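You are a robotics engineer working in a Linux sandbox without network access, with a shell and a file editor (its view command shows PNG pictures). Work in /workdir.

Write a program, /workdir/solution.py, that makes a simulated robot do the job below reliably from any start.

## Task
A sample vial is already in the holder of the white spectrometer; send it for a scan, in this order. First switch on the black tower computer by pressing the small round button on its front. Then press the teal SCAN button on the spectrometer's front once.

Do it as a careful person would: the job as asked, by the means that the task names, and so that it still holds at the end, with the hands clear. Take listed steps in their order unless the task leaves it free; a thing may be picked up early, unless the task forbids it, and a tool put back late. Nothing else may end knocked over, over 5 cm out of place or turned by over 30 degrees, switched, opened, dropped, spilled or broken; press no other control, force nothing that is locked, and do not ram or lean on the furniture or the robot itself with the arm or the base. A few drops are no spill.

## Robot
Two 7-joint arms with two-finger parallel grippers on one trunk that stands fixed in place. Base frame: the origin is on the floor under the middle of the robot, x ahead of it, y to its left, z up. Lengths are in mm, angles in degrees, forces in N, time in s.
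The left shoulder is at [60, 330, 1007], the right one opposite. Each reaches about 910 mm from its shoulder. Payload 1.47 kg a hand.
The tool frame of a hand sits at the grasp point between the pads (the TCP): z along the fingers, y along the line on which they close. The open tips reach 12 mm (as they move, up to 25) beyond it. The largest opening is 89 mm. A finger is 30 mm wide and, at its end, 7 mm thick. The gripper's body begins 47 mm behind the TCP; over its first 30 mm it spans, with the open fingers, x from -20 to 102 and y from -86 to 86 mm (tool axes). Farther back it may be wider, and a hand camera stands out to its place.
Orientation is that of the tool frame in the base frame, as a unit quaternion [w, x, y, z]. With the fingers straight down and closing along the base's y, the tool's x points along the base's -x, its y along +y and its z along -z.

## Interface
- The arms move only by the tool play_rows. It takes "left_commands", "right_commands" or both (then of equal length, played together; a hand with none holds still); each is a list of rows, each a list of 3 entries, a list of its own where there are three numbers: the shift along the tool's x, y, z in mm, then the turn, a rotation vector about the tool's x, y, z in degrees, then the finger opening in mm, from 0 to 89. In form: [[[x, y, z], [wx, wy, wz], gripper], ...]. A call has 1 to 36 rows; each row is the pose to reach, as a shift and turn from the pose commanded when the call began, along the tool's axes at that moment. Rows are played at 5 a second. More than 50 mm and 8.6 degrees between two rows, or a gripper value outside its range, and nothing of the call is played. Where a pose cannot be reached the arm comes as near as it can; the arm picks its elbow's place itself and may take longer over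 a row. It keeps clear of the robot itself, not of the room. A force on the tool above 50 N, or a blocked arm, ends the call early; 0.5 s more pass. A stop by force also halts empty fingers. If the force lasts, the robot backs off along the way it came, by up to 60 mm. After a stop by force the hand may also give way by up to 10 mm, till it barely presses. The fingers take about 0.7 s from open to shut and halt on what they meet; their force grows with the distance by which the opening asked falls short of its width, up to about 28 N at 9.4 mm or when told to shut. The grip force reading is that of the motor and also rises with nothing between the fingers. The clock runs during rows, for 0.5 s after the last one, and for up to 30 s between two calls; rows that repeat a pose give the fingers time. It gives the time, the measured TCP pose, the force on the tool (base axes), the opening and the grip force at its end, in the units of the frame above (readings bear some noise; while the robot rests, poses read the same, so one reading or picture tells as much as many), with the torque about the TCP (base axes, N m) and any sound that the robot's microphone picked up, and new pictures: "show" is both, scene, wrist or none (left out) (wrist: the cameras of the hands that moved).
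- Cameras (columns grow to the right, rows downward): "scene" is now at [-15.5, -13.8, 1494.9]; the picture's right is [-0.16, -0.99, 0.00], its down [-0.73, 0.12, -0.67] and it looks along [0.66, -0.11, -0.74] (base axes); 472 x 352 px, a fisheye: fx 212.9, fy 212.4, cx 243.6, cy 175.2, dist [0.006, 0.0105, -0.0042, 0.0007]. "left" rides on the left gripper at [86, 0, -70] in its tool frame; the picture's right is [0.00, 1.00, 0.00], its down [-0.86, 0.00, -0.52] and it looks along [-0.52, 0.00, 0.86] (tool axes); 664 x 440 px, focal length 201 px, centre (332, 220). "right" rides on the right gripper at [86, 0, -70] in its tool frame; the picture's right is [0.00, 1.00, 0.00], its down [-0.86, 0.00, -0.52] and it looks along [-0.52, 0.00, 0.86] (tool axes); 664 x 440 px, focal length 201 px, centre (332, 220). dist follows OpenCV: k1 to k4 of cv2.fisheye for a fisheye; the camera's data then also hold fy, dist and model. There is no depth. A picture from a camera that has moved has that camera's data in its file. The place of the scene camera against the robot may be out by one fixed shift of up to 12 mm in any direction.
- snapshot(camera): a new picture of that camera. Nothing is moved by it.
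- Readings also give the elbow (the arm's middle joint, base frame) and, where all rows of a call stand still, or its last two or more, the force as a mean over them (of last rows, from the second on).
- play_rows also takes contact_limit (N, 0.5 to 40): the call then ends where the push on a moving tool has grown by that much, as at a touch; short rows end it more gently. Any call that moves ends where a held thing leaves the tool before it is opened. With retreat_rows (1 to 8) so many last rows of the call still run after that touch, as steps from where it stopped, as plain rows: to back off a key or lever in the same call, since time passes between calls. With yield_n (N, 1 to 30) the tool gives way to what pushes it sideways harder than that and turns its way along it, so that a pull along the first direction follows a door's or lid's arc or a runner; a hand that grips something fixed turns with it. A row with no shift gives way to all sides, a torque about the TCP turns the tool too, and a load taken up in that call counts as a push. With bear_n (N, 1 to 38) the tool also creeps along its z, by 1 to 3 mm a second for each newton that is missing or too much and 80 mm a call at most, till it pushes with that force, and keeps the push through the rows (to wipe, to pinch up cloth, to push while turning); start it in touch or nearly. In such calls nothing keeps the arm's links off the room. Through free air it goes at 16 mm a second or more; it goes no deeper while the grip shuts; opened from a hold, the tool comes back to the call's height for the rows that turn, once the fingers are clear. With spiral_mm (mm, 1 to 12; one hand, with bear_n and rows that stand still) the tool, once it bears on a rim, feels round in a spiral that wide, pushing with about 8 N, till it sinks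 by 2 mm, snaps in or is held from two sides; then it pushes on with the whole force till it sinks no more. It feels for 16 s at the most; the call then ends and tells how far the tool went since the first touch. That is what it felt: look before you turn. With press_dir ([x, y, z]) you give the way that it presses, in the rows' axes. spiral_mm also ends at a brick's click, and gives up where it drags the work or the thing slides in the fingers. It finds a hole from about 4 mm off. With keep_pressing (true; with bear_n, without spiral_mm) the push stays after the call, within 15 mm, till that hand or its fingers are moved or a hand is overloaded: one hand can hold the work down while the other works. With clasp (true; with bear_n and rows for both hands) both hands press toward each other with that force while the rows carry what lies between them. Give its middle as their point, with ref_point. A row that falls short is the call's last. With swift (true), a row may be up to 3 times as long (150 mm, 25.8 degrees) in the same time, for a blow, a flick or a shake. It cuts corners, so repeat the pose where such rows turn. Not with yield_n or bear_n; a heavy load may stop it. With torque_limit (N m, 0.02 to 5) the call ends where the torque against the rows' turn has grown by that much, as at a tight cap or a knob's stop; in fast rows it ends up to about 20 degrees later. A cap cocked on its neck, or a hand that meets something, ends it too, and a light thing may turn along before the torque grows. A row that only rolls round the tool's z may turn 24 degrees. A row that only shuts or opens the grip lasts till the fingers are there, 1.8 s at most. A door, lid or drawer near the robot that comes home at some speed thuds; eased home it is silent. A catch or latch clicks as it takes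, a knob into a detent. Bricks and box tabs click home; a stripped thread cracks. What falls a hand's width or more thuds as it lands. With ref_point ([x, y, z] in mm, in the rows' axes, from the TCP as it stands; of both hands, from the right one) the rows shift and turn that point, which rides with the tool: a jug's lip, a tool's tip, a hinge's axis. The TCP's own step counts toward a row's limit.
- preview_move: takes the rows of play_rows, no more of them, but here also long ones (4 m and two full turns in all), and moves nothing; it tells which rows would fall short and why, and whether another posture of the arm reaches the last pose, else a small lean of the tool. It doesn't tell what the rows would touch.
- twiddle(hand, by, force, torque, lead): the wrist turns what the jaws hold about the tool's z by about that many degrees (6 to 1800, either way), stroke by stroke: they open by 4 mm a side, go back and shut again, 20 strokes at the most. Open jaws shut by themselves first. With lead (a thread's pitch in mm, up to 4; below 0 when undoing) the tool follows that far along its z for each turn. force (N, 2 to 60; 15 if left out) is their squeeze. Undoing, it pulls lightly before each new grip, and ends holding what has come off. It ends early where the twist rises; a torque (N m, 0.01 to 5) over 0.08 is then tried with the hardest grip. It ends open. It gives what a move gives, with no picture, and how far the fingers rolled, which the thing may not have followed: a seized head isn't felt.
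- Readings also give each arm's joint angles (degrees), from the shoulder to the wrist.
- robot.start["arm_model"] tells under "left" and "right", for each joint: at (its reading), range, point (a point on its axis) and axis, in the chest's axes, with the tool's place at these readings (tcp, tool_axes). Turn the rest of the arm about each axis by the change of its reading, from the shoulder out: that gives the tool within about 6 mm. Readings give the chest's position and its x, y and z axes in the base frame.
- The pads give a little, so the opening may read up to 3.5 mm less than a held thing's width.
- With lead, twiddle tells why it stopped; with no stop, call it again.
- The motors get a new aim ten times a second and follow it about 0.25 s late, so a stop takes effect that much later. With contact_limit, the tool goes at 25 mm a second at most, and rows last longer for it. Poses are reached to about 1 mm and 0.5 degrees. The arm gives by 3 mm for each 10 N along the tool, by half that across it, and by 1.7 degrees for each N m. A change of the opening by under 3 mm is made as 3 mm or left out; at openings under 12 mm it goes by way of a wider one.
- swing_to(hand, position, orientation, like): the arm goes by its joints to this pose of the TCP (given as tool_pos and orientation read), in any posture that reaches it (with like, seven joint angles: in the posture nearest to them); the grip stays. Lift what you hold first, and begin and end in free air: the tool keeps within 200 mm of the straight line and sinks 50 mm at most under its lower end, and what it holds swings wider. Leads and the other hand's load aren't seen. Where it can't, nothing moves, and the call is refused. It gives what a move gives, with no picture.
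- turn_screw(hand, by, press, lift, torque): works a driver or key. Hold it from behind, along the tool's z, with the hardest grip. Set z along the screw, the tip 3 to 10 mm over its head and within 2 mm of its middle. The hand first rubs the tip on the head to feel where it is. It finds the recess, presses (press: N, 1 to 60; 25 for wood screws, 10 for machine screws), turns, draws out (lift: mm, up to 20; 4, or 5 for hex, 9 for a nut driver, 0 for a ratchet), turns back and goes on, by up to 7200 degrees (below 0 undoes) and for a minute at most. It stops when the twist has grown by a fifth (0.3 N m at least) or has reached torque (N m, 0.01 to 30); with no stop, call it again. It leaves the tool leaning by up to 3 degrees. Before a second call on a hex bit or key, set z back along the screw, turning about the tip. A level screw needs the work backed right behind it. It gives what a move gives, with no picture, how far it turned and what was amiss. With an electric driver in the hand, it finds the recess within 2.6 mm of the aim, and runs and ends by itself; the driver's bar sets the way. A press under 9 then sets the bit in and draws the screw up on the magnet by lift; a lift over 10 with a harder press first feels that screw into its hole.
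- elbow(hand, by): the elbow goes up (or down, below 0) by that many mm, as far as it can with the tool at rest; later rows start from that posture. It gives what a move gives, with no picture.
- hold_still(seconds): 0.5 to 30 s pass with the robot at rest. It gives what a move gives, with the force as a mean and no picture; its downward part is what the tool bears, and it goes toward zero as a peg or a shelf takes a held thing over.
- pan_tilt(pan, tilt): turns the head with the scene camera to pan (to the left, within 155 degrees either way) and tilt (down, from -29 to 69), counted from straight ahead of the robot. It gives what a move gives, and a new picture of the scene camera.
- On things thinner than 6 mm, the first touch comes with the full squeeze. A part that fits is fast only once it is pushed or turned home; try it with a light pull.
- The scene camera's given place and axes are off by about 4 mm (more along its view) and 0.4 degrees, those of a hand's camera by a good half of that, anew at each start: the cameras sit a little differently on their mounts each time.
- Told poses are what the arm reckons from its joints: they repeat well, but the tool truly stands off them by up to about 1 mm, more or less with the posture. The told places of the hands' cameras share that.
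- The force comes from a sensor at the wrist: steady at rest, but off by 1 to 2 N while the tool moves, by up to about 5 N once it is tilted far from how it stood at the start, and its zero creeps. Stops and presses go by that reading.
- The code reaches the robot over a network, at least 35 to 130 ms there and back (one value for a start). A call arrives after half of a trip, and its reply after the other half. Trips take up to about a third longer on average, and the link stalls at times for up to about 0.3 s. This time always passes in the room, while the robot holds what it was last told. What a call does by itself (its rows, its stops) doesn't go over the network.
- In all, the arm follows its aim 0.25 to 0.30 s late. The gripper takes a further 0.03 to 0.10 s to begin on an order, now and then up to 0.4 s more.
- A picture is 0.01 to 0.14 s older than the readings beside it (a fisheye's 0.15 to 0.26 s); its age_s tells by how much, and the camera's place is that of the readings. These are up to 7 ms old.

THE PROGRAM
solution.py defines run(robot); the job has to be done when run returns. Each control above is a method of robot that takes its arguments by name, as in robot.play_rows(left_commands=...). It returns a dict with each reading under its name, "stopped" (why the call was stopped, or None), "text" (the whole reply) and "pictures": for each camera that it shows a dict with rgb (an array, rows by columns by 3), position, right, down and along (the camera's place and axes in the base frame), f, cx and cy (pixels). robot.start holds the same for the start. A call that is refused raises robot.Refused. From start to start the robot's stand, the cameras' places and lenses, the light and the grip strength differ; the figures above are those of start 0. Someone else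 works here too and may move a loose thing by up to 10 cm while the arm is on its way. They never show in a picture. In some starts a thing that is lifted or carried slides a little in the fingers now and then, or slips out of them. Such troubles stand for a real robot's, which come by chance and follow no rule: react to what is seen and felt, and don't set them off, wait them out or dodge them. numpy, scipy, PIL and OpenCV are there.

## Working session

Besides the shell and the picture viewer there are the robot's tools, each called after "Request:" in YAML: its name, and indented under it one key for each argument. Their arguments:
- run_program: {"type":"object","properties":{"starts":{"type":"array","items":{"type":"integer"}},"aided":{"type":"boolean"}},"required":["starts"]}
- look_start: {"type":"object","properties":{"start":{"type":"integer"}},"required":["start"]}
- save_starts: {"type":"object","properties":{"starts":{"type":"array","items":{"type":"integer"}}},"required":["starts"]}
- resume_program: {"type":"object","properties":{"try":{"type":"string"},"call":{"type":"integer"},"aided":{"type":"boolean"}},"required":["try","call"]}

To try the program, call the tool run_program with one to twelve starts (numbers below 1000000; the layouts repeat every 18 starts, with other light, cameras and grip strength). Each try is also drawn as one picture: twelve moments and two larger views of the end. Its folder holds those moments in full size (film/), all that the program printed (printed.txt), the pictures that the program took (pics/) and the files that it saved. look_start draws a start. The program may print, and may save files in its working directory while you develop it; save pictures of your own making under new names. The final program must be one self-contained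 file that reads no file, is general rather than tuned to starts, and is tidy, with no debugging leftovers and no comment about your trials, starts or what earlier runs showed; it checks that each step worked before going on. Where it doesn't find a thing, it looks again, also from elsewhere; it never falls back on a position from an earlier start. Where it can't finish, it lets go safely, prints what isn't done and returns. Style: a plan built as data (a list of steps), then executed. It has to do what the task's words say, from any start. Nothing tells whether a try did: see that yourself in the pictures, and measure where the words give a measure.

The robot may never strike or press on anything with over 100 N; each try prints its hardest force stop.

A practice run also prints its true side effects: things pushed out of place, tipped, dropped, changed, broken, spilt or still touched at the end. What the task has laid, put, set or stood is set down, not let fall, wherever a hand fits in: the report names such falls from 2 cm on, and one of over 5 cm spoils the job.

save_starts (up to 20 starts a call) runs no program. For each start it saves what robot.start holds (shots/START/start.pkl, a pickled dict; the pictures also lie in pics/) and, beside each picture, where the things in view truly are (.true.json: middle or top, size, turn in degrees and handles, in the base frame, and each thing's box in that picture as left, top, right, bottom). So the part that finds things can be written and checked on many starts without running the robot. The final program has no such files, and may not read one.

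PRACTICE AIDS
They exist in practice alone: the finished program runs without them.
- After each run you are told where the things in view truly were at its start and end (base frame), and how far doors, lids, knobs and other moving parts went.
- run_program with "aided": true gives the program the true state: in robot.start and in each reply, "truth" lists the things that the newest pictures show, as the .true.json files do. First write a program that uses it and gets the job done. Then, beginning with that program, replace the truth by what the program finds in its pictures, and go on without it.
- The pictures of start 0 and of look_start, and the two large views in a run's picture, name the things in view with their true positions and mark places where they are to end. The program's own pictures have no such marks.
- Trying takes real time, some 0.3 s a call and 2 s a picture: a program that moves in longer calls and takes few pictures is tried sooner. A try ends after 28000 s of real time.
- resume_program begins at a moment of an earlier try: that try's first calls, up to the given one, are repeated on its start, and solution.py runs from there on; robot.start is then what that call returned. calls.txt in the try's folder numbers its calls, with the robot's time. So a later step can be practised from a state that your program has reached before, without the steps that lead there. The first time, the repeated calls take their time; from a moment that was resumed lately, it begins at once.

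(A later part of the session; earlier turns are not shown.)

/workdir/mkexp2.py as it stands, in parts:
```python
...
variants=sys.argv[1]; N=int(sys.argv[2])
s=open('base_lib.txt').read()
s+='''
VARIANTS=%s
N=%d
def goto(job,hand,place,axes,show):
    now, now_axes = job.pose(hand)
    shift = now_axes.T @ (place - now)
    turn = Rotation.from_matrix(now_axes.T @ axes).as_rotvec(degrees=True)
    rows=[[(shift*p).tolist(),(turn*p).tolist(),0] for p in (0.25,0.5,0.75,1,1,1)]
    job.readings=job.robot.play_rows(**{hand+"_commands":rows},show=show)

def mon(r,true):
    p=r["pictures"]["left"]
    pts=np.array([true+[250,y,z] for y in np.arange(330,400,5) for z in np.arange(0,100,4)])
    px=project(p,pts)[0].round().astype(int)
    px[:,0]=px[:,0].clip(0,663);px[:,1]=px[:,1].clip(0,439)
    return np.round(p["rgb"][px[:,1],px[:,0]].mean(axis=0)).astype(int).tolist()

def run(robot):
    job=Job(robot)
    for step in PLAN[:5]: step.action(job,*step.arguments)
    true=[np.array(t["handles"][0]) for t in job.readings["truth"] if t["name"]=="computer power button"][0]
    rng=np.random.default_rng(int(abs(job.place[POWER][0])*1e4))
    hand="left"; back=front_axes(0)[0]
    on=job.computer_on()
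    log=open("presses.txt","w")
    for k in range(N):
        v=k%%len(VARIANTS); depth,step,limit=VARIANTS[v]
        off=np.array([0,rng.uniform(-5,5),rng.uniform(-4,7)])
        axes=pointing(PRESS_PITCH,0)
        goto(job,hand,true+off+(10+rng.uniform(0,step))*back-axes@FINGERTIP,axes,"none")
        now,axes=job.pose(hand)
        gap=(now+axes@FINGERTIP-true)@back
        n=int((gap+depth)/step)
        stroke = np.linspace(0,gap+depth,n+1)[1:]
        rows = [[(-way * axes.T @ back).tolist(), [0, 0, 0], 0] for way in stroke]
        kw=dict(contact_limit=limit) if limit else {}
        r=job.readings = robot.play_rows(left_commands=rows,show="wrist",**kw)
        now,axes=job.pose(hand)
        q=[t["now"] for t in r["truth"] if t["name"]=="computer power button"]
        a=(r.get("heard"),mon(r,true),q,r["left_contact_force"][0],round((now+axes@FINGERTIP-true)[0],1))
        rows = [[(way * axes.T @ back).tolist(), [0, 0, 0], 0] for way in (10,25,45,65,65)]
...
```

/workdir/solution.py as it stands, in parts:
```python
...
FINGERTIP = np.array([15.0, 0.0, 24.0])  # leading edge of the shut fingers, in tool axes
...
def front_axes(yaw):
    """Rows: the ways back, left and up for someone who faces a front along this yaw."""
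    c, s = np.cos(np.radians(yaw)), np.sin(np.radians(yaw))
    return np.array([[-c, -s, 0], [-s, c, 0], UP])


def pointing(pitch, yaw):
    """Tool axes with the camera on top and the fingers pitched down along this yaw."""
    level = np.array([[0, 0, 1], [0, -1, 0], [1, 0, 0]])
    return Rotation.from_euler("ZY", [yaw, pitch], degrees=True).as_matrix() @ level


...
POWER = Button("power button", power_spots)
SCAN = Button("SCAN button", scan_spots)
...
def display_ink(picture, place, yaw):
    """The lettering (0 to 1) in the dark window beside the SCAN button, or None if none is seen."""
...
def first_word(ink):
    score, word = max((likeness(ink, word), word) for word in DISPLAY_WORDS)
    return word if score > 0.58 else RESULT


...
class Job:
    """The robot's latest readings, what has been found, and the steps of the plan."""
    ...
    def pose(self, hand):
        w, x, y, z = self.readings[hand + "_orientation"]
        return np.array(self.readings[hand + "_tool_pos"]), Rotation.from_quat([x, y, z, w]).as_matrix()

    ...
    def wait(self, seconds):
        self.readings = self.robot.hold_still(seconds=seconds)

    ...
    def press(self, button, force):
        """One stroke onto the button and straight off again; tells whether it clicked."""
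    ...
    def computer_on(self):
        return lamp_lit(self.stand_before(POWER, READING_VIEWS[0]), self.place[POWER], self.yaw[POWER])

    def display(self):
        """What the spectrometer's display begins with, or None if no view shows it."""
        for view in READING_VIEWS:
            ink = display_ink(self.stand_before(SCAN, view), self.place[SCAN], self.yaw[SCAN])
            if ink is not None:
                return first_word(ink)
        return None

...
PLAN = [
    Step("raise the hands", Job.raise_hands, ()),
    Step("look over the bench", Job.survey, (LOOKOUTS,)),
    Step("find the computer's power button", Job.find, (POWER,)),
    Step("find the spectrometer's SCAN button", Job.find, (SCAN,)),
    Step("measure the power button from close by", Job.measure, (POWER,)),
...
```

```bash
cd /workdir; cat runs/015_*/presses.txt
```

```text
V (12, 1.5, 7) OK click / None | 0 True [30, 44, 49] [20, 32, 37] ([2.7], -1.8, np.float64(2.3)) [0.  1.8 1.8]
V (5.5, 1.5, 0) OK click / None | 1 False [18, 20, 23] [12, 13, 15] ([3.0], -8.1, np.float64(2.8)) [0.  0.1 6. ]
V (12, 1.5, 7) OK click / None | 2 True [22, 34, 40] [16, 26, 30] ([2.7], -2.1, np.float64(2.5)) [ 0.   1.4 -1.9]
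V (12, 1.5, 7) OK click / None | 3 False [20, 22, 26] [14, 15, 17] ([2.6], -2.2, np.float64(2.4)) [ 0.  -0.5 -3.2]
V (5.5, 1.5, 0) OK click / None | 4 True [29, 41, 46] [21, 32, 37] ([3.0], -5.8, np.float64(2.9)) [ 0.  -2.2  0.1]
V (12, 1.5, 7) OK click / None | 5 False [21, 23, 26] [11, 12, 14] ([2.7], -2.3, np.float64(2.2)) [ 0.  -2.2 -2. ]
V (12, 1.5, 7) OK click / None | 6 True [27, 37, 41] [20, 31, 36] ([2.6], -2.1, np.float64(2.2)) [ 0.  -4.3 -0.2]
V (5.5, 1.5, 0) OK click / None | 7 False [20, 22, 24] [12, 13, 15] ([3.0], -7.9, np.float64(3.1)) [ 0.  -4.3  3.7]
V (12, 1.5, 7) OK click / None | 8 True [23, 37, 44] [17, 28, 32] ([2.6], -2.2, np.float64(2.5)) [ 0.   2.3 -1.5]
V (12, 1.5, 7) OK click / None | 9 False [14, 17, 20] [10, 11, 13] ([2.6], -2.0, np.float64(2.2)) [ 0.   3.4 -1. ]
V (5.5, 1.5, 0) OK click / None | 10 True [32, 44, 48] [22, 34, 39] ([3.0], -7.9, np.float64(2.9)) [ 0.  -2.   0.9]
V (12, 1.5, 7) OK click / None | 11 False [18, 21, 25] [12, 13, 14] ([2.7], -1.9, np.float64(2.3)) [0.  2.7 6. ]
```

```bash
cd /workdir && python3 mkexp2.py "[(12,1.5,7),(5.5,1.5,0)]" 300
```

```text
(no output)
```

Request:
run_program:
  starts: [36003,1,2,9]
  aided: true

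```text
start 36003: the program ran to its end; ended at 1949 s after 909 calls; force stops 0; side effects: none; picture: runs/016_start36003/film.png
truly, at the start (base frame, mm): computer power button middle [661.0, 230.0, 1070.0], slid to -0.0 (shut 0.0, open 3.0); raman spectrometer scan button middle [601.0, -225.0, 970.0], slid to -0.0 (shut 0.0, open 3.0); sample vial middle [620.0, -350.0, 929.0], turned -90.0 degrees
truly, at the end (base frame, mm): computer power button middle [661.0, 230.0, 1070.0], slid to -0.0 (shut 0.0, open 3.0); raman spectrometer scan button middle [601.0, -225.0, 970.0], slid to -0.0 (shut 0.0, open 3.0); computer mouse middle [690.0, 450.0, 919.0], turned -80.0 degrees; vial cap middle [620.0, -349.0, 955.0], turned -90.0 degrees; sample vial middle [620.0, -350.0, 929.0], turned -90.0 degrees; vial cap middle [720.0, -373.0, 955.0], turned -90.0 degrees; sample vial middle [720.0, -374.0, 929.0], turned -90.0 degrees; raman spectrometer lid middle [821.0, -150.0, 1089.0], turned to -0.0 degrees (shut 0.0, open 62.0)
truly, parts that move: computer power button slides from 0 (shut) to 3 (open) mm: -0 at the start, -0 to 3 on the way, -0 at the end; raman spectrometer scan button slides from 0 (shut) to 3 (open) mm: -0 at the start, -0 to -0 on the way, -0 at the end; raman spectrometer lid turns from 0 (shut) to 62 (open) degrees: -0 at the start, -0 to -0 on the way, -0 at the end

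start 1: the program ran to its end; ended at 1880 s after 909 calls; force stops 0; side effects: none; picture: runs/016_start1/film.png
truly, at the start (base frame, mm): computer power button middle [761.0, 280.0, 1070.0], slid to -0.0 (shut 0.0, open 3.0); raman spectrometer scan button middle [701.0, -175.0, 970.0], slid to -0.0 (shut 0.0, open 3.0)
truly, at the end (base frame, mm): computer power button middle [761.0, 280.0, 1070.0], slid to -0.0 (shut 0.0, open 3.0); raman spectrometer scan button middle [701.0, -175.0, 970.0], slid to -0.0 (shut 0.0, open 3.0); computer mouse middle [790.0, 500.0, 919.0], turned -80.0 degrees; vial cap middle [720.0, -299.0, 955.0], turned -90.0 degrees; sample vial middle [720.0, -300.0, 929.0], turned -90.0 degrees
truly, parts that move: computer power button slides from 0 (shut) to 3 (open) mm: -0 at the start, -0 to 3 on the way, -0 at the end; raman spectrometer scan button slides from 0 (shut) to 3 (open) mm: -0 at the start, -0 to -0 on the way, -0 at the end; raman spectrometer lid turns from 0 (shut) to 62 (open) degrees: -0 at the start, -0 to -0 on the way, -0 at the end

start 2: the program ran to its end; ended at 1890 s after 909 calls; force stops 0; side effects: none; picture: runs/016_start2/film.png
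truly, at the start (base frame, mm): computer power button middle [711.0, 230.0, 1070.0], slid to -0.0 (shut 0.0, open 3.0); raman spectrometer scan button middle [651.0, -225.0, 970.0], slid to -0.0 (shut 0.0, open 3.0); vial cap middle [670.0, -349.0, 955.0], turned -90.0 degrees
truly, at the end (base frame, mm): computer power button middle [711.0, 230.0, 1070.0], slid to -0.0 (shut 0.0, open 3.0); raman spectrometer scan button middle [651.0, -225.0, 970.0], slid to -0.0 (shut 0.0, open 3.0); computer mouse middle [740.0, 450.0, 919.0], turned -80.0 degrees; vial cap middle [670.0, -349.0, 955.0], turned -90.0 degrees; sample vial middle [670.0, -350.0, 929.0], turned -90.0 degrees; vial cap middle [770.0, -373.0, 955.0], turned -90.0 degrees
truly, parts that move: computer power button slides from 0 (shut) to 3 (open) mm: -0 at the start, -0 to 3 on the way, -0 at the end; raman spectrometer scan button slides from 0 (shut) to 3 (open) mm: -0 at the start, -0 to -0 on the way, -0 at the end; raman spectrometer lid turns from 0 (shut) to 62 (open) degrees: -0 at the start, -0 to -0 on the way, -0 at the end

start 9: the program ran to its end; ended at 1888 s after 909 calls; force stops 0; side effects: none; picture: runs/016_start9/film.png
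truly, at the start (base frame, mm): computer power button middle [661.0, 230.0, 1070.0], slid to -0.0 (shut 0.0, open 3.0); raman spectrometer scan button middle [601.0, -225.0, 970.0], slid to -0.0 (shut 0.0, open 3.0); vial cap middle [620.0, -349.0, 955.0], turned -90.0 degrees
truly, at the end (base frame, mm): computer power button middle [661.0, 230.0, 1070.0], slid to -0.0 (shut 0.0, open 3.0); raman spectrometer scan button middle [601.0, -225.0, 970.0], slid to -0.0 (shut 0.0, open 3.0); computer mouse middle [690.0, 450.0, 919.0], turned -80.0 degrees; vial cap middle [620.0, -349.0, 955.0], turned -90.0 degrees; sample vial middle [620.0, -350.0, 929.0], turned -90.0 degrees; vial cap middle [720.0, -373.0, 955.0], turned -90.0 degrees; sample vial middle [720.0, -374.0, 929.0], turned -90.0 degrees; raman spectrometer lid middle [821.0, -150.0, 1089.0], turned to -0.0 degrees (shut 0.0, open 62.0)
truly, parts that move: computer power button slides from 0 (shut) to 3 (open) mm: -0 at the start, -0 to 3 on the way, -0 at the end; raman spectrometer scan button slides from 0 (shut) to 3 (open) mm: -0 at the start, -0 to -0 on the way, -0 at the end; raman spectrometer lid turns from 0 (shut) to 62 (open) degrees: -0 at the start, -0 to -0 on the way, -0 at the end
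```

```bash
cd /workdir; cat runs/016_*/presses.txt | cut -d'|' -f1 | sort | uniq -c; grep -B1 -A1 -hv "OK click / None" runs/016_*/presses.txt | head -60
```

```text
      2 V (12, 1.5, 7) FAIL click / None 
    598 V (12, 1.5, 7) OK click / None 
      2 V (5.5, 1.5, 0) FAIL click / None 
    595 V (5.5, 1.5, 0) OK click / None 
      3 V (5.5, 1.5, 0) OK click, click / None 
V (5.5, 1.5, 0) OK click / None | 247 False [28, 32, 38] [17, 21, 25] ([3.0], -5.9, np.float64(2.8)) [ 0.  -0.9  4. ]
V (12, 1.5, 7) FAIL click / None | 248 False [34, 38, 43] [18, 21, 25] ([2.7], -1.9, np.float64(2.6)) [ 0.  -4.1  5.9]
V (5.5, 1.5, 0) OK click / None | 249 True [37, 49, 54] [24, 39, 45] ([3.0], -6.0, np.float64(3.0)) [ 0.  -3.8 -2.6]
--
V (12, 1.5, 7) OK click / None | 258 False [28, 32, 37] [19, 24, 28] ([2.7], -1.9, np.float64(2.3)) [ 0.  -2.4  0.3]
V (5.5, 1.5, 0) FAIL click / None | 259 False [29, 33, 37] [19, 23, 28] ([3.0], -8.3, np.float64(2.7)) [ 0.  -3.7  4.2]
V (12, 1.5, 7) OK click / None | 260 True [34, 51, 58] [24, 39, 44] ([2.7], -1.8, np.float64(2.4)) [ 0.   1.3 -2.8]
--
V (12, 1.5, 7) OK click / None | 280 True [29, 45, 50] [27, 42, 47] ([2.6], -2.1, np.float64(2.3)) [ 0.  2. -2.]
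V (5.5, 1.5, 0) OK click, click / None | 281 False [32, 36, 41] [16, 20, 24] ([3.0], -6.9, np.float64(2.8)) [ 0.  -1.3  3.8]
V (12, 1.5, 7) OK click / None | 282 True [34, 48, 53] [30, 46, 51] ([2.7], -1.9, np.float64(2.5)) [ 0.  -1.  -1.3]
--
V (12, 1.5, 7) OK click / None | 170 True [31, 40, 43] [23, 32, 35] ([2.7], -2.1, np.float64(2.7)) [ 0.  -3.3  4.3]
V (5.5, 1.5, 0) OK click, click / None | 171 False [19, 20, 23] [15, 15, 17] ([3.0], -8.1, np.float64(3.1)) [0.  4.6 0.8]
V (12, 1.5, 7) OK click / None | 172 True [31, 40, 44] [19, 26, 29] ([2.6], -2.4, np.float64(2.7)) [ 0.  -2.1 -3.4]
--
V (5.5, 1.5, 0) OK click / None | 249 False [25, 25, 27] [17, 17, 19] ([3.0], -6.3, np.float64(3.1)) [ 0.  -2.6  0.8]
V (12, 1.5, 7) FAIL click / None | 250 False [21, 22, 25] [16, 15, 17] ([2.6], -2.4, np.float64(2.5)) [0.  0.7 2.8]
V (5.5, 1.5, 0) OK click / None | 251 True [31, 39, 43] [20, 29, 32] ([3.0], -6.8, np.float64(3.1)) [ 0.  -2.3 -0.4]
--
V (12, 1.5, 7) OK click / None | 254 True [27, 40, 45] [20, 32, 36] ([2.7], -1.5, np.float64(2.3)) [ 0.  -1.8  4. ]
V (5.5, 1.5, 0) FAIL click / None | 255 True [26, 36, 41] [16, 26, 29] ([3.0], -7.7, np.float64(2.9)) [ 0.  -3.7 -2.9]
V (12, 1.5, 7) OK click / None | 256 False [16, 18, 22] [11, 11, 14] ([2.6], -1.4, np.float64(2.2)) [ 0.  -0.3 -1.9]
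--
V (12, 1.5, 7) OK click / None | 98 True [33, 41, 44] [26, 38, 42] ([2.7], -1.7, np.float64(2.6)) [ 0.  -0.1 -0.5]
V (5.5, 1.5, 0) OK click, click / None | 99 False [24, 26, 29] [14, 15, 19] ([3.0], -5.7, np.float64(3.1)) [ 0.   2.7 -3.9]
V (12, 1.5, 7) OK click / None | 100 True [37, 46, 50] [27, 40, 45] ([2.7], -1.8, np.float64(2.7)) [0.  0.5 5.8]
```

```bash
cd /workdir && cat > mkexp3.py <<'E'
import sys
variants=sys.argv[1]; N=int(sys.argv[2])
s=open('base_lib.txt').read()
s+='''
VARIANTS=%s
N=%d
def goto(job,hand,place,axes,show):
    now, now_axes = job.pose(hand)
    shift = now_axes.T @ (place - now)
    turn = Rotation.from_matrix(now_axes.T @ axes).as_rotvec(degrees=True)
    rows=[[(shift*p).tolist(),(turn*p).tolist(),0] for p in (0.2,0.45,0.7,0.9,1,1,1)]
    job.readings=job.robot.play_rows(**{hand+"_commands":rows},show=show)

def run(robot):
    job=Job(robot)
    for step in PLAN[:5]: step.action(job,*step.arguments)
    true=[np.array(t["handles"][0]) for t in job.readings["truth"] if t["name"]=="computer power button"][0]
    rng=np.random.default_rng(int(abs(job.place[POWER][0])*1e4))
    hand="left"; back=front_axes(0)[0]
    on=job.computer_on()
    log=open("presses.txt","w")
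    for k in range(N):
        v=k%%len(VARIANTS); pitch,yaw,tip,step=VARIANTS[v]
        axes=pointing(pitch,yaw)
        goto(job,hand,true+20*back-axes@np.array(tip),axes,"none")
        miss=job.pose(hand)[0]-(true+20*back-axes@np.array(tip))
        goto(job,hand,true+4*back-axes@np.array(tip),axes,"none")
        heard=[];n=0;stops=[]
        for call in range(3):
            now,axes=job.pose(hand)
            rows=[]
            while True:
                off=np.array([0,rng.uniform(-4,4),rng.uniform(-4,5)])
                gaps=[3.5,2.5,*(np.arange(1.5,-4.5,-step)-rng.uniform(0,step)/2),-5,-5,3]
                if len(rows)+len(gaps)>36: break
                rows+=[[(axes.T@(true+off+g*back-axes@np.array(tip)-now)).tolist(),[0,0,0],0] for g in gaps]; n+=1
            r=job.readings=robot.play_rows(left_commands=rows,show="none")
            heard.append(str(r.get("heard","")).count("click")); stops.append(r["stopped"])
        new=job.computer_on()
        print("V",v,n,int(new!=(on^(n%%2==1))),sum(heard)-n,"|",k,new,heard,np.round(miss,1),[x for x in stops if x],repr(r.get("heard")),file=log,flush=True)
        on=new
'''%(variants,N)
open('solution.py','w').write(s)
E
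python3 mkexp3.py "[(15,0,(15,0,24),1),(15,12,(15,7,24),1),(0,0,(0,0,24),1),(25,0,(15,0,24),1),(15,-12,(15,7,24),1)]" 5
```

```text
(no output)
```

Request:
run_program:
  starts: [0]
  aided: true

```text
start 0: the program ran to its end; ended at 158 s after 39 calls; force stops 0; side effects: none; picture: runs/017_start0/film.png
truly, at the start (base frame, mm): computer power button middle [661.0, 230.0, 1070.0], slid to -0.0 (shut 0.0, open 3.0); raman spectrometer scan button middle [601.0, -225.0, 970.0], slid to -0.0 (shut 0.0, open 3.0)
truly, at the end (base frame, mm): computer power button middle [661.0, 230.0, 1070.0], slid to -0.0 (shut 0.0, open 3.0); raman spectrometer scan button middle [601.0, -225.0, 970.0], slid to -0.0 (shut 0.0, open 3.0); computer mouse middle [690.0, 450.0, 919.0], turned -80.0 degrees; vial cap middle [620.0, -349.0, 955.0], turned -90.0 degrees; sample vial middle [620.0, -350.0, 929.0], turned -90.0 degrees; vial cap middle [720.0, -373.0, 955.0], turned -90.0 degrees; sample vial middle [720.0, -374.0, 929.0], turned -90.0 degrees; raman spectrometer lid middle [821.0, -150.0, 1089.0], turned to -0.0 degrees (shut 0.0, open 62.0)
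truly, parts that move: computer power button slides from 0 (shut) to 3 (open) mm: -0 at the start, -0 to -0 on the way, -0 at the end; raman spectrometer scan button slides from 0 (shut) to 3 (open) mm: -0 at the start, -0 to -0 on the way, -0 at the end; raman spectrometer lid turns from 0 (shut) to 62 (open) degrees: -0 at the start, -0 to -0 on the way, -0 at the end
```

```bash
cd /workdir; cat runs/017_*/presses.txt
```

```text
V 0 9 0 0 | 0 True [3, 3, 3] [ 0.3  0.4 -0.4] [] 'click, click, click'
V 1 9 0 0 | 1 False [3, 3, 3] [-0.6  0.2  0.8] [] 'click, click, click'
V 2 9 0 0 | 2 True [3, 3, 3] [0.2 0.7 0.2] [] 'click, click, click'
V 3 9 0 0 | 3 False [3, 3, 3] [-0.2 -0.7 -0.5] [] 'click, click, click'
V 4 9 0 0 | 4 True [3, 3, 3] [-0.7 -0.1 -0.5] [] 'click, click, click'
```

```bash
cd /workdir && python3 mkexp3.py "[(15,0,(15,0,24),1),(15,12,(15,7,24),1),(0,0,(0,0,24),1),(25,0,(15,0,24),1)]" 80
```

```text
(no output)
```

Request:
run_program:
  starts: [36003,0,1,2,3,4,5,6,7,8,9,10]
  aided: true

```text
start 36003: the program ran to its end; ended at 2240 s after 489 calls; force stops 0; side effects: none; picture: runs/018_start36003/film.png
truly, at the start (base frame, mm): computer power button middle [661.0, 230.0, 1070.0], slid to -0.0 (shut 0.0, open 3.0); raman spectrometer scan button middle [601.0, -225.0, 970.0], slid to -0.0 (shut 0.0, open 3.0); sample vial middle [620.0, -350.0, 929.0], turned -90.0 degrees
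truly, at the end (base frame, mm): computer power button middle [661.0, 230.0, 1070.0], slid to -0.0 (shut 0.0, open 3.0); raman spectrometer scan button middle [601.0, -225.0, 970.0], slid to -0.0 (shut 0.0, open 3.0); computer mouse middle [690.0, 450.0, 919.0], turned -80.0 degrees; vial cap middle [620.0, -349.0, 955.0], turned -90.0 degrees; sample vial middle [620.0, -350.0, 929.0], turned -90.0 degrees; vial cap middle [720.0, -373.0, 955.0], turned -90.0 degrees; sample vial middle [720.0, -374.0, 929.0], turned -90.0 degrees; raman spectrometer lid middle [821.0, -150.0, 1089.0], turned to -0.0 degrees (shut 0.0, open 62.0)
truly, parts that move: computer power button slides from 0 (shut) to 3 (open) mm: -0 at the start, -0 to -0 on the way, -0 at the end; raman spectrometer scan button slides from 0 (shut) to 3 (open) mm: -0 at the start, -0 to -0 on the way, -0 at the end; raman spectrometer lid turns from 0 (shut) to 62 (open) degrees: -0 at the start, -0 to -0 on the way, -0 at the end

start 0: the simulator could not run this start; take another

start 1: the program ran to its end; ended at 2202 s after 489 calls; force stops 0; side effects: none; picture: runs/018_start1/film.png
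truly, at the start (base frame, mm): computer power button middle [761.0, 280.0, 1070.0], slid to -0.0 (shut 0.0, open 3.0); raman spectrometer scan button middle [701.0, -175.0, 970.0], slid to -0.0 (shut 0.0, open 3.0)
truly, at the end (base frame, mm): computer power button middle [761.0, 280.0, 1070.0], slid to -0.0 (shut 0.0, open 3.0); raman spectrometer scan button middle [701.0, -175.0, 970.0], slid to -0.0 (shut 0.0, open 3.0); computer mouse middle [790.0, 500.0, 919.0], turned -80.0 degrees; vial cap middle [720.0, -299.0, 955.0], turned -90.0 degrees; sample vial middle [720.0, -300.0, 929.0], turned -90.0 degrees
truly, parts that move: computer power button slides from 0 (shut) to 3 (open) mm: -0 at the start, -0 to -0 on the way, -0 at the end; raman spectrometer scan button slides from 0 (shut) to 3 (open) mm: -0 at the start, -0 to -0 on the way, -0 at the end; raman spectrometer lid turns from 0 (shut) to 62 (open) degrees: -0 at the start, -0 to -0 on the way, -0 at the end

start 2: the program ran to its end; ended at 2201 s after 489 calls; force stops 0; side effects: none; picture: runs/018_start2/film.png
truly, at the start (base frame, mm): computer power button middle [711.0, 230.0, 1070.0], slid to -0.0 (shut 0.0, open 3.0); raman spectrometer scan button middle [651.0, -225.0, 970.0], slid to -0.0 (shut 0.0, open 3.0); vial cap middle [670.0, -349.0, 955.0], turned -90.0 degrees
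truly, at the end (base frame, mm): computer power button middle [711.0, 230.0, 1070.0], slid to -0.0 (shut 0.0, open 3.0); raman spectrometer scan button middle [651.0, -225.0, 970.0], slid to -0.0 (shut 0.0, open 3.0); computer mouse middle [740.0, 450.0, 919.0], turned -80.0 degrees; vial cap middle [670.0, -349.0, 955.0], turned -90.0 degrees; sample vial middle [670.0, -350.0, 929.0], turned -90.0 degrees; vial cap middle [770.0, -373.0, 955.0], turned -90.0 degrees
truly, parts that move: computer power button slides from 0 (shut) to 3 (open) mm: -0 at the start, -0 to -0 on the way, -0 at the end; raman spectrometer scan button slides from 0 (shut) to 3 (open) mm: -0 at the start, -0 to -0 on the way, -0 at the end; raman spectrometer lid turns from 0 (shut) to 62 (open) degrees: -0 at the start, -0 to -0 on the way, -0 at the end

start 3: the program ran to its end; ended at 2237 s after 489 calls; force stops 0; side effects: none; picture: runs/018_start3/film.png
truly, at the start (base frame, mm): computer power button middle [661.0, 230.0, 1070.0], slid to -0.0 (shut 0.0, open 3.0); raman spectrometer scan button middle [601.0, -225.0, 970.0], slid to -0.0 (shut 0.0, open 3.0); vial cap middle [620.0, -349.0, 955.0], turned -90.0 degrees; sample vial middle [620.0, -350.0, 929.0], turned -90.0 degrees
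truly, at the end (base frame, mm): computer power button middle [661.0, 230.0, 1070.0], slid to -0.0 (shut 0.0, open 3.0); raman spectrometer scan button middle [601.0, -225.0, 970.0], slid to -0.0 (shut 0.0, open 3.0); computer mouse middle [690.0, 450.0, 919.0], turned -80.0 degrees; vial cap middle [620.0, -349.0, 955.0], turned -90.0 degrees; sample vial middle [620.0, -350.0, 929.0], turned -90.0 degrees; vial cap middle [720.0, -373.0, 955.0], turned -90.0 degrees; sample vial middle [720.0, -374.0, 929.0], turned -90.0 degrees; raman spectrometer lid middle [821.0, -150.0, 1089.0], turned to -0.0 degrees (shut 0.0, open 62.0)
truly, parts that move: computer power button slides from 0 (shut) to 3 (open) mm: -0 at the start, -0 to -0 on the way, -0 at the end; raman spectrometer scan button slides from 0 (shut) to 3 (open) mm: -0 at the start, -0 to -0 on the way, -0 at the end; raman spectrometer lid turns from 0 (shut) to 62 (open) degrees: -0 at the start, -0 to -0 on the way, -0 at the end

start 4: the program ran to its end; ended at 2212 s after 489 calls; force stops 0; side effects: none; picture: runs/018_start4/film.png
truly, at the start (base frame, mm): computer power button middle [761.0, 280.0, 1070.0], slid to -0.0 (shut 0.0, open 3.0); raman spectrometer scan button middle [701.0, -175.0, 970.0], slid to -0.0 (shut 0.0, open 3.0)
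truly, at the end (base frame, mm): computer power button middle [761.0, 280.0, 1070.0], slid to -0.0 (shut 0.0, open 3.0); raman spectrometer scan button middle [701.0, -175.0, 970.0], slid to -0.0 (shut 0.0, open 3.0); computer mouse middle [790.0, 500.0, 919.0], turned -80.0 degrees; vial cap middle [720.0, -299.0, 955.0], turned -90.0 degrees; sample vial middle [720.0, -300.0, 929.0], turned -90.0 degrees
truly, parts that move: computer power button slides from 0 (shut) to 3 (open) mm: -0 at the start, -0 to -0 on the way, -0 at the end; raman spectrometer scan button slides from 0 (shut) to 3 (open) mm: -0 at the start, -0 to -0 on the way, -0 at the end; raman spectrometer lid turns from 0 (shut) to 62 (open) degrees: -0 at the start, -0 to -0 on the way, -0 at the end

start 5: the program ran to its end; ended at 2190 s after 489 calls; force stops 0; side effects: none; picture: runs/018_start5/film.png
truly, at the start (base frame, mm): computer power button middle [711.0, 230.0, 1070.0], slid to -0.0 (shut 0.0, open 3.0); raman spectrometer scan button middle [651.0, -225.0, 970.0], slid to -0.0 (shut 0.0, open 3.0)
truly, at the end (base frame, mm): computer power button middle [711.0, 230.0, 1070.0], slid to -0.0 (shut 0.0, open 3.0); raman spectrometer scan button middle [651.0, -225.0, 970.0], slid to -0.0 (shut 0.0, open 3.0); computer mouse middle [740.0, 450.0, 919.0], turned -80.0 degrees; vial cap middle [670.0, -349.0, 955.0], turned -90.0 degrees; sample vial middle [670.0, -350.0, 929.0], turned -90.0 degrees; vial cap middle [770.0, -373.0, 955.0], turned -90.0 degrees
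truly, parts that move: computer power button slides from 0 (shut) to 3 (open) mm: -0 at the start, -0 to -0 on the way, -0 at the end; raman spectrometer scan button slides from 0 (shut) to 3 (open) mm: -0 at the start, -0 to -0 on the way, -0 at the end; raman spectrometer lid turns from 0 (shut) to 62 (open) degrees: -0 at the start, -0 to -0 on the way, -0 at the end

start 6: the program ran to its end; ended at 2193 s after 489 calls; force stops 0; side effects: none; picture: runs/018_start6/film.png
truly, at the start (base frame, mm): computer power button middle [661.0, 230.0, 1070.0], slid to -0.0 (shut 0.0, open 3.0); raman spectrometer scan button middle [601.0, -225.0, 970.0], slid to -0.0 (shut 0.0, open 3.0)
truly, at the end (base frame, mm): computer power button middle [661.0, 230.0, 1070.0], slid to -0.0 (shut 0.0, open 3.0); raman spectrometer scan button middle [601.0, -225.0, 970.0], slid to -0.0 (shut 0.0, open 3.0); computer mouse middle [690.0, 450.0, 919.0], turned -80.0 degrees; vial cap middle [620.0, -349.0, 955.0], turned -90.0 degrees; sample vial middle [620.0, -350.0, 929.0], turned -90.0 degrees; vial cap middle [720.0, -373.0, 955.0], turned -90.0 degrees; sample vial middle [720.0, -374.0, 929.0], turned -90.0 degrees; raman spectrometer lid middle [821.0, -150.0, 1089.0], turned to -0.0 degrees (shut 0.0, open 62.0)
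truly, parts that move: computer power button slides from 0 (shut) to 3 (open) mm: -0 at the start, -0 to -0 on the way, -0 at the end; raman spectrometer scan button slides from 0 (shut) to 3 (open) mm: -0 at the start, -0 to -0 on the way, -0 at the end; raman spectrometer lid turns from 0 (shut) to 62 (open) degrees: -0 at the start, -0 to -0 on the way, -0 at the end

start 7: the program ran to its end; ended at 2198 s after 489 calls; force stops 0; side effects: none; picture: runs/018_start7/film.png
truly, at the start (base frame, mm): computer power button middle [761.0, 280.0, 1070.0], slid to -0.0 (shut 0.0, open 3.0); raman spectrometer scan button middle [701.0, -175.0, 970.0], slid to -0.0 (shut 0.0, open 3.0)
truly, at the end (base frame, mm): computer power button middle [761.0, 280.0, 1070.0], slid to -0.0 (shut 0.0, open 3.0); raman spectrometer scan button middle [701.0, -175.0, 970.0], slid to -0.0 (shut 0.0, open 3.0); computer mouse middle [790.0, 500.0, 919.0], turned -80.0 degrees; vial cap middle [720.0, -299.0, 955.0], turned -90.0 degrees; sample vial middle [720.0, -300.0, 929.0], turned -90.0 degrees
truly, parts that move: computer power button slides from 0 (shut) to 3 (open) mm: -0 at the start, -0 to -0 on the way, -0 at the end; raman spectrometer scan button slides from 0 (shut) to 3 (open) mm: -0 at the start, -0 to -0 on the way, -0 at the end; raman spectrometer lid turns from 0 (shut) to 62 (open) degrees: -0 at the start, -0 to -0 on the way, -0 at the end

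start 8: the program ran to its end; ended at 2233 s after 489 calls; force stops 0; side effects: none; picture: runs/018_start8/film.png
truly, at the start (base frame, mm): computer power button middle [711.0, 230.0, 1070.0], slid to -0.0 (shut 0.0, open 3.0); raman spectrometer scan button middle [651.0, -225.0, 970.0], slid to -0.0 (shut 0.0, open 3.0)
truly, at the end (base frame, mm): computer power button middle [711.0, 230.0, 1070.0], slid to -0.0 (shut 0.0, open 3.0); raman spectrometer scan button middle [651.0, -225.0, 970.0], slid to -0.0 (shut 0.0, open 3.0); computer mouse middle [740.0, 450.0, 919.0], turned -80.0 degrees; vial cap middle [670.0, -349.0, 955.0], turned -90.0 degrees; sample vial middle [670.0, -350.0, 929.0], turned -90.0 degrees; vial cap middle [770.0, -373.0, 955.0], turned -90.0 degrees
truly, parts that move: computer power button slides from 0 (shut) to 3 (open) mm: -0 at the start, -0 to -0 on the way, -0 at the end; raman spectrometer scan button slides from 0 (shut) to 3 (open) mm: -0 at the start, -0 to -0 on the way, -0 at the end; raman spectrometer lid turns from 0 (shut) to 62 (open) degrees: -0 at the start, -0 to -0 on the way, -0 at the end

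start 9: the simulator could not run this start; take another

start 10: the program ran to its end; ended at 2224 s after 489 calls; force stops 0; side effects: none; picture: runs/018_start10/film.png
truly, at the start (base frame, mm): computer power button middle [761.0, 280.0, 1070.0], slid to -0.0 (shut 0.0, open 3.0); raman spectrometer scan button middle [701.0, -175.0, 970.0], slid to -0.0 (shut 0.0, open 3.0)
truly, at the end (base frame, mm): computer power button middle [761.0, 280.0, 1070.0], slid to -0.0 (shut 0.0, open 3.0); raman spectrometer scan button middle [701.0, -175.0, 970.0], slid to -0.0 (shut 0.0, open 3.0); computer mouse middle [790.0, 500.0, 919.0], turned -80.0 degrees; vial cap middle [720.0, -299.0, 955.0], turned -90.0 degrees; sample vial middle [720.0, -300.0, 929.0], turned -90.0 degrees
truly, parts that move: computer power button slides from 0 (shut) to 3 (open) mm: -0 at the start, -0 to -0 on the way, -0 at the end; raman spectrometer scan button slides from 0 (shut) to 3 (open) mm: -0 at the start, -0 to -0 on the way, -0 at the end; raman spectrometer lid turns from 0 (shut) to 62 (open) degrees: -0 at the start, -0 to -0 on the way, -0 at the end
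```

```bash
cd /workdir; cat runs/018_*/presses.txt | cut -d'|' -f1 | sort | uniq -c; grep -h stopped runs/018_*/presses.txt | cut -c1-200| head
```

```text
    211 V 0 9 0 0 
      7 V 0 9 0 1 
     16 V 0 9 1 0 
    219 V 1 9 0 0 
      2 V 1 9 0 1 
     11 V 1 9 1 0 
      1 V 1 9 1 1 
    207 V 2 9 0 0 
      7 V 2 9 0 1 
     15 V 2 9 1 0 
      3 V 2 9 1 1 
    202 V 3 9 0 0 
      6 V 3 9 0 1 
     23 V 3 9 1 0 
      1 V 3 9 1 1 
```

```bash
cd /workdir && cat > mkexp4.py <<'E'
import sys
N=int(sys.argv[1])
s=open('base_lib.txt').read()
s+='''
N=%d
def goto(job,hand,place,axes,show):
    now, now_axes = job.pose(hand)
    shift = now_axes.T @ (place - now)
    turn = Rotation.from_matrix(now_axes.T @ axes).as_rotvec(degrees=True)
    rows=[[(shift*p).tolist(),(turn*p).tolist(),0] for p in (0.2,0.45,0.7,0.9,1,1)]
    job.readings=job.robot.play_rows(**{hand+"_commands":rows},show=show)

def run(robot):
    job=Job(robot)
    for step in PLAN[:5]: step.action(job,*step.arguments)
    while not job.computer_on(): job.press(POWER,7)
    for step in PLAN[6:9]: step.action(job,*step.arguments)
    true=[np.array(t["handles"][0]) for t in job.readings["truth"] if t["name"]=="raman spectrometer scan button"][0]
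    rng=np.random.default_rng(int(abs(job.place[POWER][0])*1e4))
    hand="right"; back=front_axes(0)[0]
    log=open("presses.txt","w")
    for k in range(N):
        axes=pointing(15,0)
        off=np.array([0,rng.uniform(-4,4),rng.uniform(-4,5)])
        goto(job,hand,true+off+8*back-axes@FINGERTIP,axes,"none")
        now,axes=job.pose(hand)
        gaps=[5,2.5,*(np.arange(1.5,-4.5,-1)-rng.uniform(0,0.5)),-5,-5,3]
        if k==0: gaps=gaps*2
        gaps+=[25,50,70,70]
        rows=[[(axes.T@(true+off+g*back-axes@FINGERTIP-now)).tolist(),[0,0,0],0] for g in gaps]
        r=job.readings=robot.play_rows(right_commands=rows,show="wrist")
        ink=display_ink(r["pictures"]["right"],job.place[SCAN],job.yaw[SCAN])
        word=None if ink is None else first_word(ink)
        later=job.display() if word!="SCAN" else ""
        print("V",k==0,r.get("heard"),word,later,"|",k,r["time_s"],file=log,flush=True)
        job.wait(9)
'''%(N)
open('solution.py','w').write(s)
E
python3 mkexp4.py 100
```

```text
(no output)
```

Request:
run_program:
  starts: [36003,1,2,3,4,5,6,7]
  aided: true

```text
start 36003: the program ran to its end; ended at 1567 s after 319 calls; force stops 0; side effects: none; picture: runs/019_start36003/film.png
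truly, at the start (base frame, mm): computer power button middle [661.0, 230.0, 1070.0], slid to -0.0 (shut 0.0, open 3.0); raman spectrometer scan button middle [601.0, -225.0, 970.0], slid to -0.0 (shut 0.0, open 3.0); sample vial middle [620.0, -350.0, 929.0], turned -90.0 degrees
truly, at the end (base frame, mm): computer power button middle [661.0, 230.0, 1070.0], slid to -0.0 (shut 0.0, open 3.0); raman spectrometer scan button middle [601.0, -225.0, 970.0], slid to -0.0 (shut 0.0, open 3.0); vial cap middle [620.0, -349.0, 955.0], turned -90.0 degrees; sample vial middle [620.0, -350.0, 929.0], turned -90.0 degrees; vial cap middle [720.0, -373.0, 955.0], turned -90.0 degrees; sample vial middle [720.0, -374.0, 929.0], turned -90.0 degrees; raman spectrometer lid middle [821.0, -150.0, 1089.0], turned to -0.0 degrees (shut 0.0, open 62.0); beaker middle [650.0, -580.0, 948.0], turned -90.0 degrees; computer mouse middle [690.0, 450.0, 919.0], turned -80.0 degrees
truly, parts that move: computer power button slides from 0 (shut) to 3 (open) mm: -0 at the start, -0 to -0 on the way, -0 at the end; raman spectrometer scan button slides from 0 (shut) to 3 (open) mm: -0 at the start, -0 to -0 on the way, -0 at the end; raman spectrometer lid turns from 0 (shut) to 62 (open) degrees: -0 at the start, -0 to -0 on the way, -0 at the end

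start 1: the program ran to its end; ended at 1546 s after 320 calls; force stops 0; side effects: none; picture: runs/019_start1/film.png
truly, at the start (base frame, mm): computer power button middle [761.0, 280.0, 1070.0], slid to -0.0 (shut 0.0, open 3.0); raman spectrometer scan button middle [701.0, -175.0, 970.0], slid to -0.0 (shut 0.0, open 3.0)
truly, at the end (base frame, mm): computer power button middle [761.0, 280.0, 1070.0], slid to -0.0 (shut 0.0, open 3.0); raman spectrometer scan button middle [701.0, -175.0, 970.0], slid to -0.0 (shut 0.0, open 3.0); vial cap middle [720.0, -299.0, 955.0], turned -90.0 degrees; sample vial middle [720.0, -300.0, 929.0], turned -90.0 degrees; vial cap middle [820.0, -323.0, 955.0], turned -90.0 degrees; sample vial middle [820.0, -324.0, 929.0], turned -90.0 degrees; raman spectrometer lid middle [921.0, -100.0, 1089.0], turned to -0.0 degrees (shut 0.0, open 62.0); beaker middle [750.0, -530.0, 948.0], turned -90.0 degrees
truly, parts that move: computer power button slides from 0 (shut) to 3 (open) mm: -0 at the start, -0 to -0 on the way, -0 at the end; raman spectrometer scan button slides from 0 (shut) to 3 (open) mm: -0 at the start, -0 to -0 on the way, -0 at the end; raman spectrometer lid turns from 0 (shut) to 62 (open) degrees: -0 at the start, -0 to -0 on the way, -0 at the end

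start 2: the program ran to its end; ended at 1544 s after 320 calls; force stops 0; side effects: none; picture: runs/019_start2/film.png
truly, at the start (base frame, mm): computer power button middle [711.0, 230.0, 1070.0], slid to -0.0 (shut 0.0, open 3.0); raman spectrometer scan button middle [651.0, -225.0, 970.0], slid to -0.0 (shut 0.0, open 3.0); vial cap middle [670.0, -349.0, 955.0], turned -90.0 degrees
truly, at the end (base frame, mm): computer power button middle [711.0, 230.0, 1070.0], slid to -0.0 (shut 0.0, open 3.0); raman spectrometer scan button middle [651.0, -225.0, 970.0], slid to -0.0 (shut 0.0, open 3.0); vial cap middle [670.0, -349.0, 955.0], turned -90.0 degrees; sample vial middle [670.0, -350.0, 929.0], turned -90.0 degrees; vial cap middle [770.0, -373.0, 955.0], turned -90.0 degrees; sample vial middle [770.0, -374.0, 929.0], turned -90.0 degrees; raman spectrometer lid middle [871.0, -150.0, 1089.0], turned to -0.0 degrees (shut 0.0, open 62.0); beaker middle [700.0, -580.0, 948.0], turned -90.0 degrees; computer mouse middle [740.0, 450.0, 919.0], turned -80.0 degrees
truly, parts that move: computer power button slides from 0 (shut) to 3 (open) mm: -0 at the start, -0 to -0 on the way, -0 at the end; raman spectrometer scan button slides from 0 (shut) to 3 (open) mm: -0 at the start, -0 to -0 on the way, -0 at the end; raman spectrometer lid turns from 0 (shut) to 62 (open) degrees: -0 at the start, -0 to -0 on the way, -0 at the end

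start 3: the program ran to its end; ended at 1564 s after 319 calls; force stops 0; side effects: none; picture: runs/019_start3/film.png
truly, at the start (base frame, mm): computer power button middle [661.0, 230.0, 1070.0], slid to -0.0 (shut 0.0, open 3.0); raman spectrometer scan button middle [601.0, -225.0, 970.0], slid to -0.0 (shut 0.0, open 3.0); vial cap middle [620.0, -349.0, 955.0], turned -90.0 degrees; sample vial middle [620.0, -350.0, 929.0], turned -90.0 degrees
truly, at the end (base frame, mm): computer power button middle [661.0, 230.0, 1070.0], slid to -0.0 (shut 0.0, open 3.0); raman spectrometer scan button middle [601.0, -225.0, 970.0], slid to -0.0 (shut 0.0, open 3.0); vial cap middle [620.0, -349.0, 955.0], turned -90.0 degrees; sample vial middle [620.0, -350.0, 929.0], turned -90.0 degrees; vial cap middle [720.0, -373.0, 955.0], turned -90.0 degrees; sample vial middle [720.0, -374.0, 929.0], turned -90.0 degrees; raman spectrometer lid middle [821.0, -150.0, 1089.0], turned to -0.0 degrees (shut 0.0, open 62.0); beaker middle [650.0, -580.0, 948.0], turned -90.0 degrees; computer mouse middle [690.0, 450.0, 919.0], turned -80.0 degrees
truly, parts that move: computer power button slides from 0 (shut) to 3 (open) mm: -0 at the start, -0 to -0 on the way, -0 at the end; raman spectrometer scan button slides from 0 (shut) to 3 (open) mm: -0 at the start, -0 to -0 on the way, -0 at the end; raman spectrometer lid turns from 0 (shut) to 62 (open) degrees: -0 at the start, -0 to -0 on the way, -0 at the end

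start 4: the program ran to its end; ended at 1551 s after 319 calls; force stops 0; side effects: none; picture: runs/019_start4/film.png
truly, at the start (base frame, mm): computer power button middle [761.0, 280.0, 1070.0], slid to -0.0 (shut 0.0, open 3.0); raman spectrometer scan button middle [701.0, -175.0, 970.0], slid to -0.0 (shut 0.0, open 3.0)
truly, at the end (base frame, mm): computer power button middle [761.0, 280.0, 1070.0], slid to -0.0 (shut 0.0, open 3.0); raman spectrometer scan button middle [701.0, -175.0, 970.0], slid to -0.0 (shut 0.0, open 3.0); vial cap middle [720.0, -299.0, 955.0], turned -90.0 degrees; sample vial middle [720.0, -300.0, 929.0], turned -90.0 degrees; vial cap middle [820.0, -323.0, 955.0], turned -90.0 degrees; sample vial middle [820.0, -324.0, 929.0], turned -90.0 degrees; raman spectrometer lid middle [921.0, -100.0, 1089.0], turned to -0.0 degrees (shut 0.0, open 62.0); beaker middle [750.0, -530.0, 948.0], turned -90.0 degrees
truly, parts that move: computer power button slides from 0 (shut) to 3 (open) mm: -0 at the start, -0 to -0 on the way, -0 at the end; raman spectrometer scan button slides from 0 (shut) to 3 (open) mm: -0 at the start, -0 to -0 on the way, -0 at the end; raman spectrometer lid turns from 0 (shut) to 62 (open) degrees: -0 at the start, -0 to -0 on the way, -0 at the end

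start 5: the program ran to its end; ended at 1538 s after 320 calls; force stops 0; side effects: none; picture: runs/019_start5/film.png
truly, at the start (base frame, mm): computer power button middle [711.0, 230.0, 1070.0], slid to -0.0 (shut 0.0, open 3.0); raman spectrometer scan button middle [651.0, -225.0, 970.0], slid to -0.0 (shut 0.0, open 3.0)
truly, at the end (base frame, mm): computer power button middle [711.0, 230.0, 1070.0], slid to -0.0 (shut 0.0, open 3.0); raman spectrometer scan button middle [651.0, -225.0, 970.0], slid to -0.0 (shut 0.0, open 3.0); vial cap middle [670.0, -349.0, 955.0], turned -90.0 degrees; sample vial middle [670.0, -350.0, 929.0], turned -90.0 degrees; vial cap middle [770.0, -373.0, 955.0], turned -90.0 degrees; sample vial middle [770.0, -374.0, 929.0], turned -90.0 degrees; raman spectrometer lid middle [871.0, -150.0, 1089.0], turned to -0.0 degrees (shut 0.0, open 62.0); beaker middle [700.0, -580.0, 948.0], turned -90.0 degrees; computer mouse middle [740.0, 450.0, 919.0], turned -80.0 degrees
truly, parts that move: computer power button slides from 0 (shut) to 3 (open) mm: -0 at the start, -0 to -0 on the way, -0 at the end; raman spectrometer scan button slides from 0 (shut) to 3 (open) mm: -0 at the start, -0 to -0 on the way, -0 at the end; raman spectrometer lid turns from 0 (shut) to 62 (open) degrees: -0 at the start, -0 to -0 on the way, -0 at the end

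start 6: the program ran to its end; ended at 1537 s after 319 calls; force stops 0; side effects: none; picture: runs/019_start6/film.png
truly, at the start (base frame, mm): computer power button middle [661.0, 230.0, 1070.0], slid to -0.0 (shut 0.0, open 3.0); raman spectrometer scan button middle [601.0, -225.0, 970.0], slid to -0.0 (shut 0.0, open 3.0)
truly, at the end (base frame, mm): computer power button middle [661.0, 230.0, 1070.0], slid to -0.0 (shut 0.0, open 3.0); raman spectrometer scan button middle [601.0, -225.0, 970.0], slid to -0.0 (shut 0.0, open 3.0); vial cap middle [620.0, -349.0, 955.0], turned -90.0 degrees; sample vial middle [620.0, -350.0, 929.0], turned -90.0 degrees; vial cap middle [720.0, -373.0, 955.0], turned -90.0 degrees; sample vial middle [720.0, -374.0, 929.0], turned -90.0 degrees; raman spectrometer lid middle [821.0, -150.0, 1089.0], turned to -0.0 degrees (shut 0.0, open 62.0); beaker middle [650.0, -580.0, 948.0], turned -90.0 degrees; computer mouse middle [690.0, 450.0, 919.0], turned -80.0 degrees
truly, parts that move: computer power button slides from 0 (shut) to 3 (open) mm: -0 at the start, -0 to -0 on the way, -0 at the end; raman spectrometer scan button slides from 0 (shut) to 3 (open) mm: -0 at the start, -0 to -0 on the way, -0 at the end; raman spectrometer lid turns from 0 (shut) to 62 (open) degrees: -0 at the start, -0 to -0 on the way, -0 at the end

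start 7: the program ran to its end; ended at 1545 s after 320 calls; force stops 0; side effects: none; picture: runs/019_start7/film.png
truly, at the start (base frame, mm): computer power button middle [761.0, 280.0, 1070.0], slid to -0.0 (shut 0.0, open 3.0); raman spectrometer scan button middle [701.0, -175.0, 970.0], slid to -0.0 (shut 0.0, open 3.0)
truly, at the end (base frame, mm): computer power button middle [761.0, 280.0, 1070.0], slid to -0.0 (shut 0.0, open 3.0); raman spectrometer scan button middle [701.0, -175.0, 970.0], slid to -0.0 (shut 0.0, open 3.0); vial cap middle [720.0, -299.0, 955.0], turned -90.0 degrees; sample vial middle [720.0, -300.0, 929.0], turned -90.0 degrees; vial cap middle [820.0, -323.0, 955.0], turned -90.0 degrees; sample vial middle [820.0, -324.0, 929.0], turned -90.0 degrees; raman spectrometer lid middle [921.0, -100.0, 1089.0], turned to -0.0 degrees (shut 0.0, open 62.0); beaker middle [750.0, -530.0, 948.0], turned -90.0 degrees
truly, parts that move: computer power button slides from 0 (shut) to 3 (open) mm: -0 at the start, -0 to -0 on the way, -0 at the end; raman spectrometer scan button slides from 0 (shut) to 3 (open) mm: -0 at the start, -0 to -0 on the way, -0 at the end; raman spectrometer lid turns from 0 (shut) to 62 (open) degrees: -0 at the start, -0 to -0 on the way, -0 at the end
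```

```bash
cd /workdir; cat runs/019_*/presses.txt | cut -d'|' -f1 | sort | uniq -c; grep -v "click SCAN" runs/019_*/presses.txt | head -30
```

```text
    787 V False click SCAN  
      4 V False click a result a result 
      1 V False click, click SCAN  
      8 V True click, click READY READY 
runs/019_start1/presses.txt:V True click, click READY READY | 0 52.6
runs/019_start1/presses.txt:V False click a result a result | 61 966.5
runs/019_start2/presses.txt:V True click, click READY READY | 0 51.4
runs/019_start2/presses.txt:V False click a result a result | 28 471.6
runs/019_start3/presses.txt:V True click, click READY READY | 0 52.5
runs/019_start36003/presses.txt:V True click, click READY READY | 0 54.1
runs/019_start4/presses.txt:V True click, click READY READY | 0 52.7
runs/019_start5/presses.txt:V True click, click READY READY | 0 51.8
runs/019_start5/presses.txt:V False click a result a result | 94 1452.8
runs/019_start6/presses.txt:V True click, click READY READY | 0 51.4
runs/019_start7/presses.txt:V True click, click READY READY | 0 52.7
runs/019_start7/presses.txt:V False click a result a result | 18 323.1
```

```bash
cd /workdir && python3 - <<'E'
import glob,cv2,numpy as np
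rows=[]
for st,k in ((1,61),(2,28),(5,94),(7,18)):
    fs=sorted(glob.glob(f'runs/019_start{st}/pics/*_right.png'),key=lambda f:int(f.split('/')[-1].split('_')[0]))
    n=len(fs); i=n-(100-k)-1
    rows.append(np.hstack([cv2.imread(f)[130:270,60:400] for f in (fs[i-1],fs[i],fs[i+1],fs[i+2])]))
    print(st,n,fs[i])
cv2.imwrite('a.png',np.vstack(rows))
s=open('mkexp4.py').read().replace("if k==0: gaps=gaps*2","if k%2==1: gaps=gaps*2").replace('print("V",k==0,','print("V",k%2==1,')
open('mkexp5.py','w').write(s)
E
python3 mkexp5.py 6
```

```text
1 110 runs/019_start1/pics/252_right.png
2 110 runs/019_start2/pics/140_right.png
5 110 runs/019_start5/pics/357_right.png
7 110 runs/019_start7/pics/104_right.pngTraceback (most recent call last):
  File "/workdir/mkexp5.py", line 4, in <module>
    s+='''
       ~~~
    ...<31 lines>...
            job.wait(9)
            ~~~~~~~~~~~
    '''%(N)
    ~~~^^~~
TypeError: not enough arguments for format string
```

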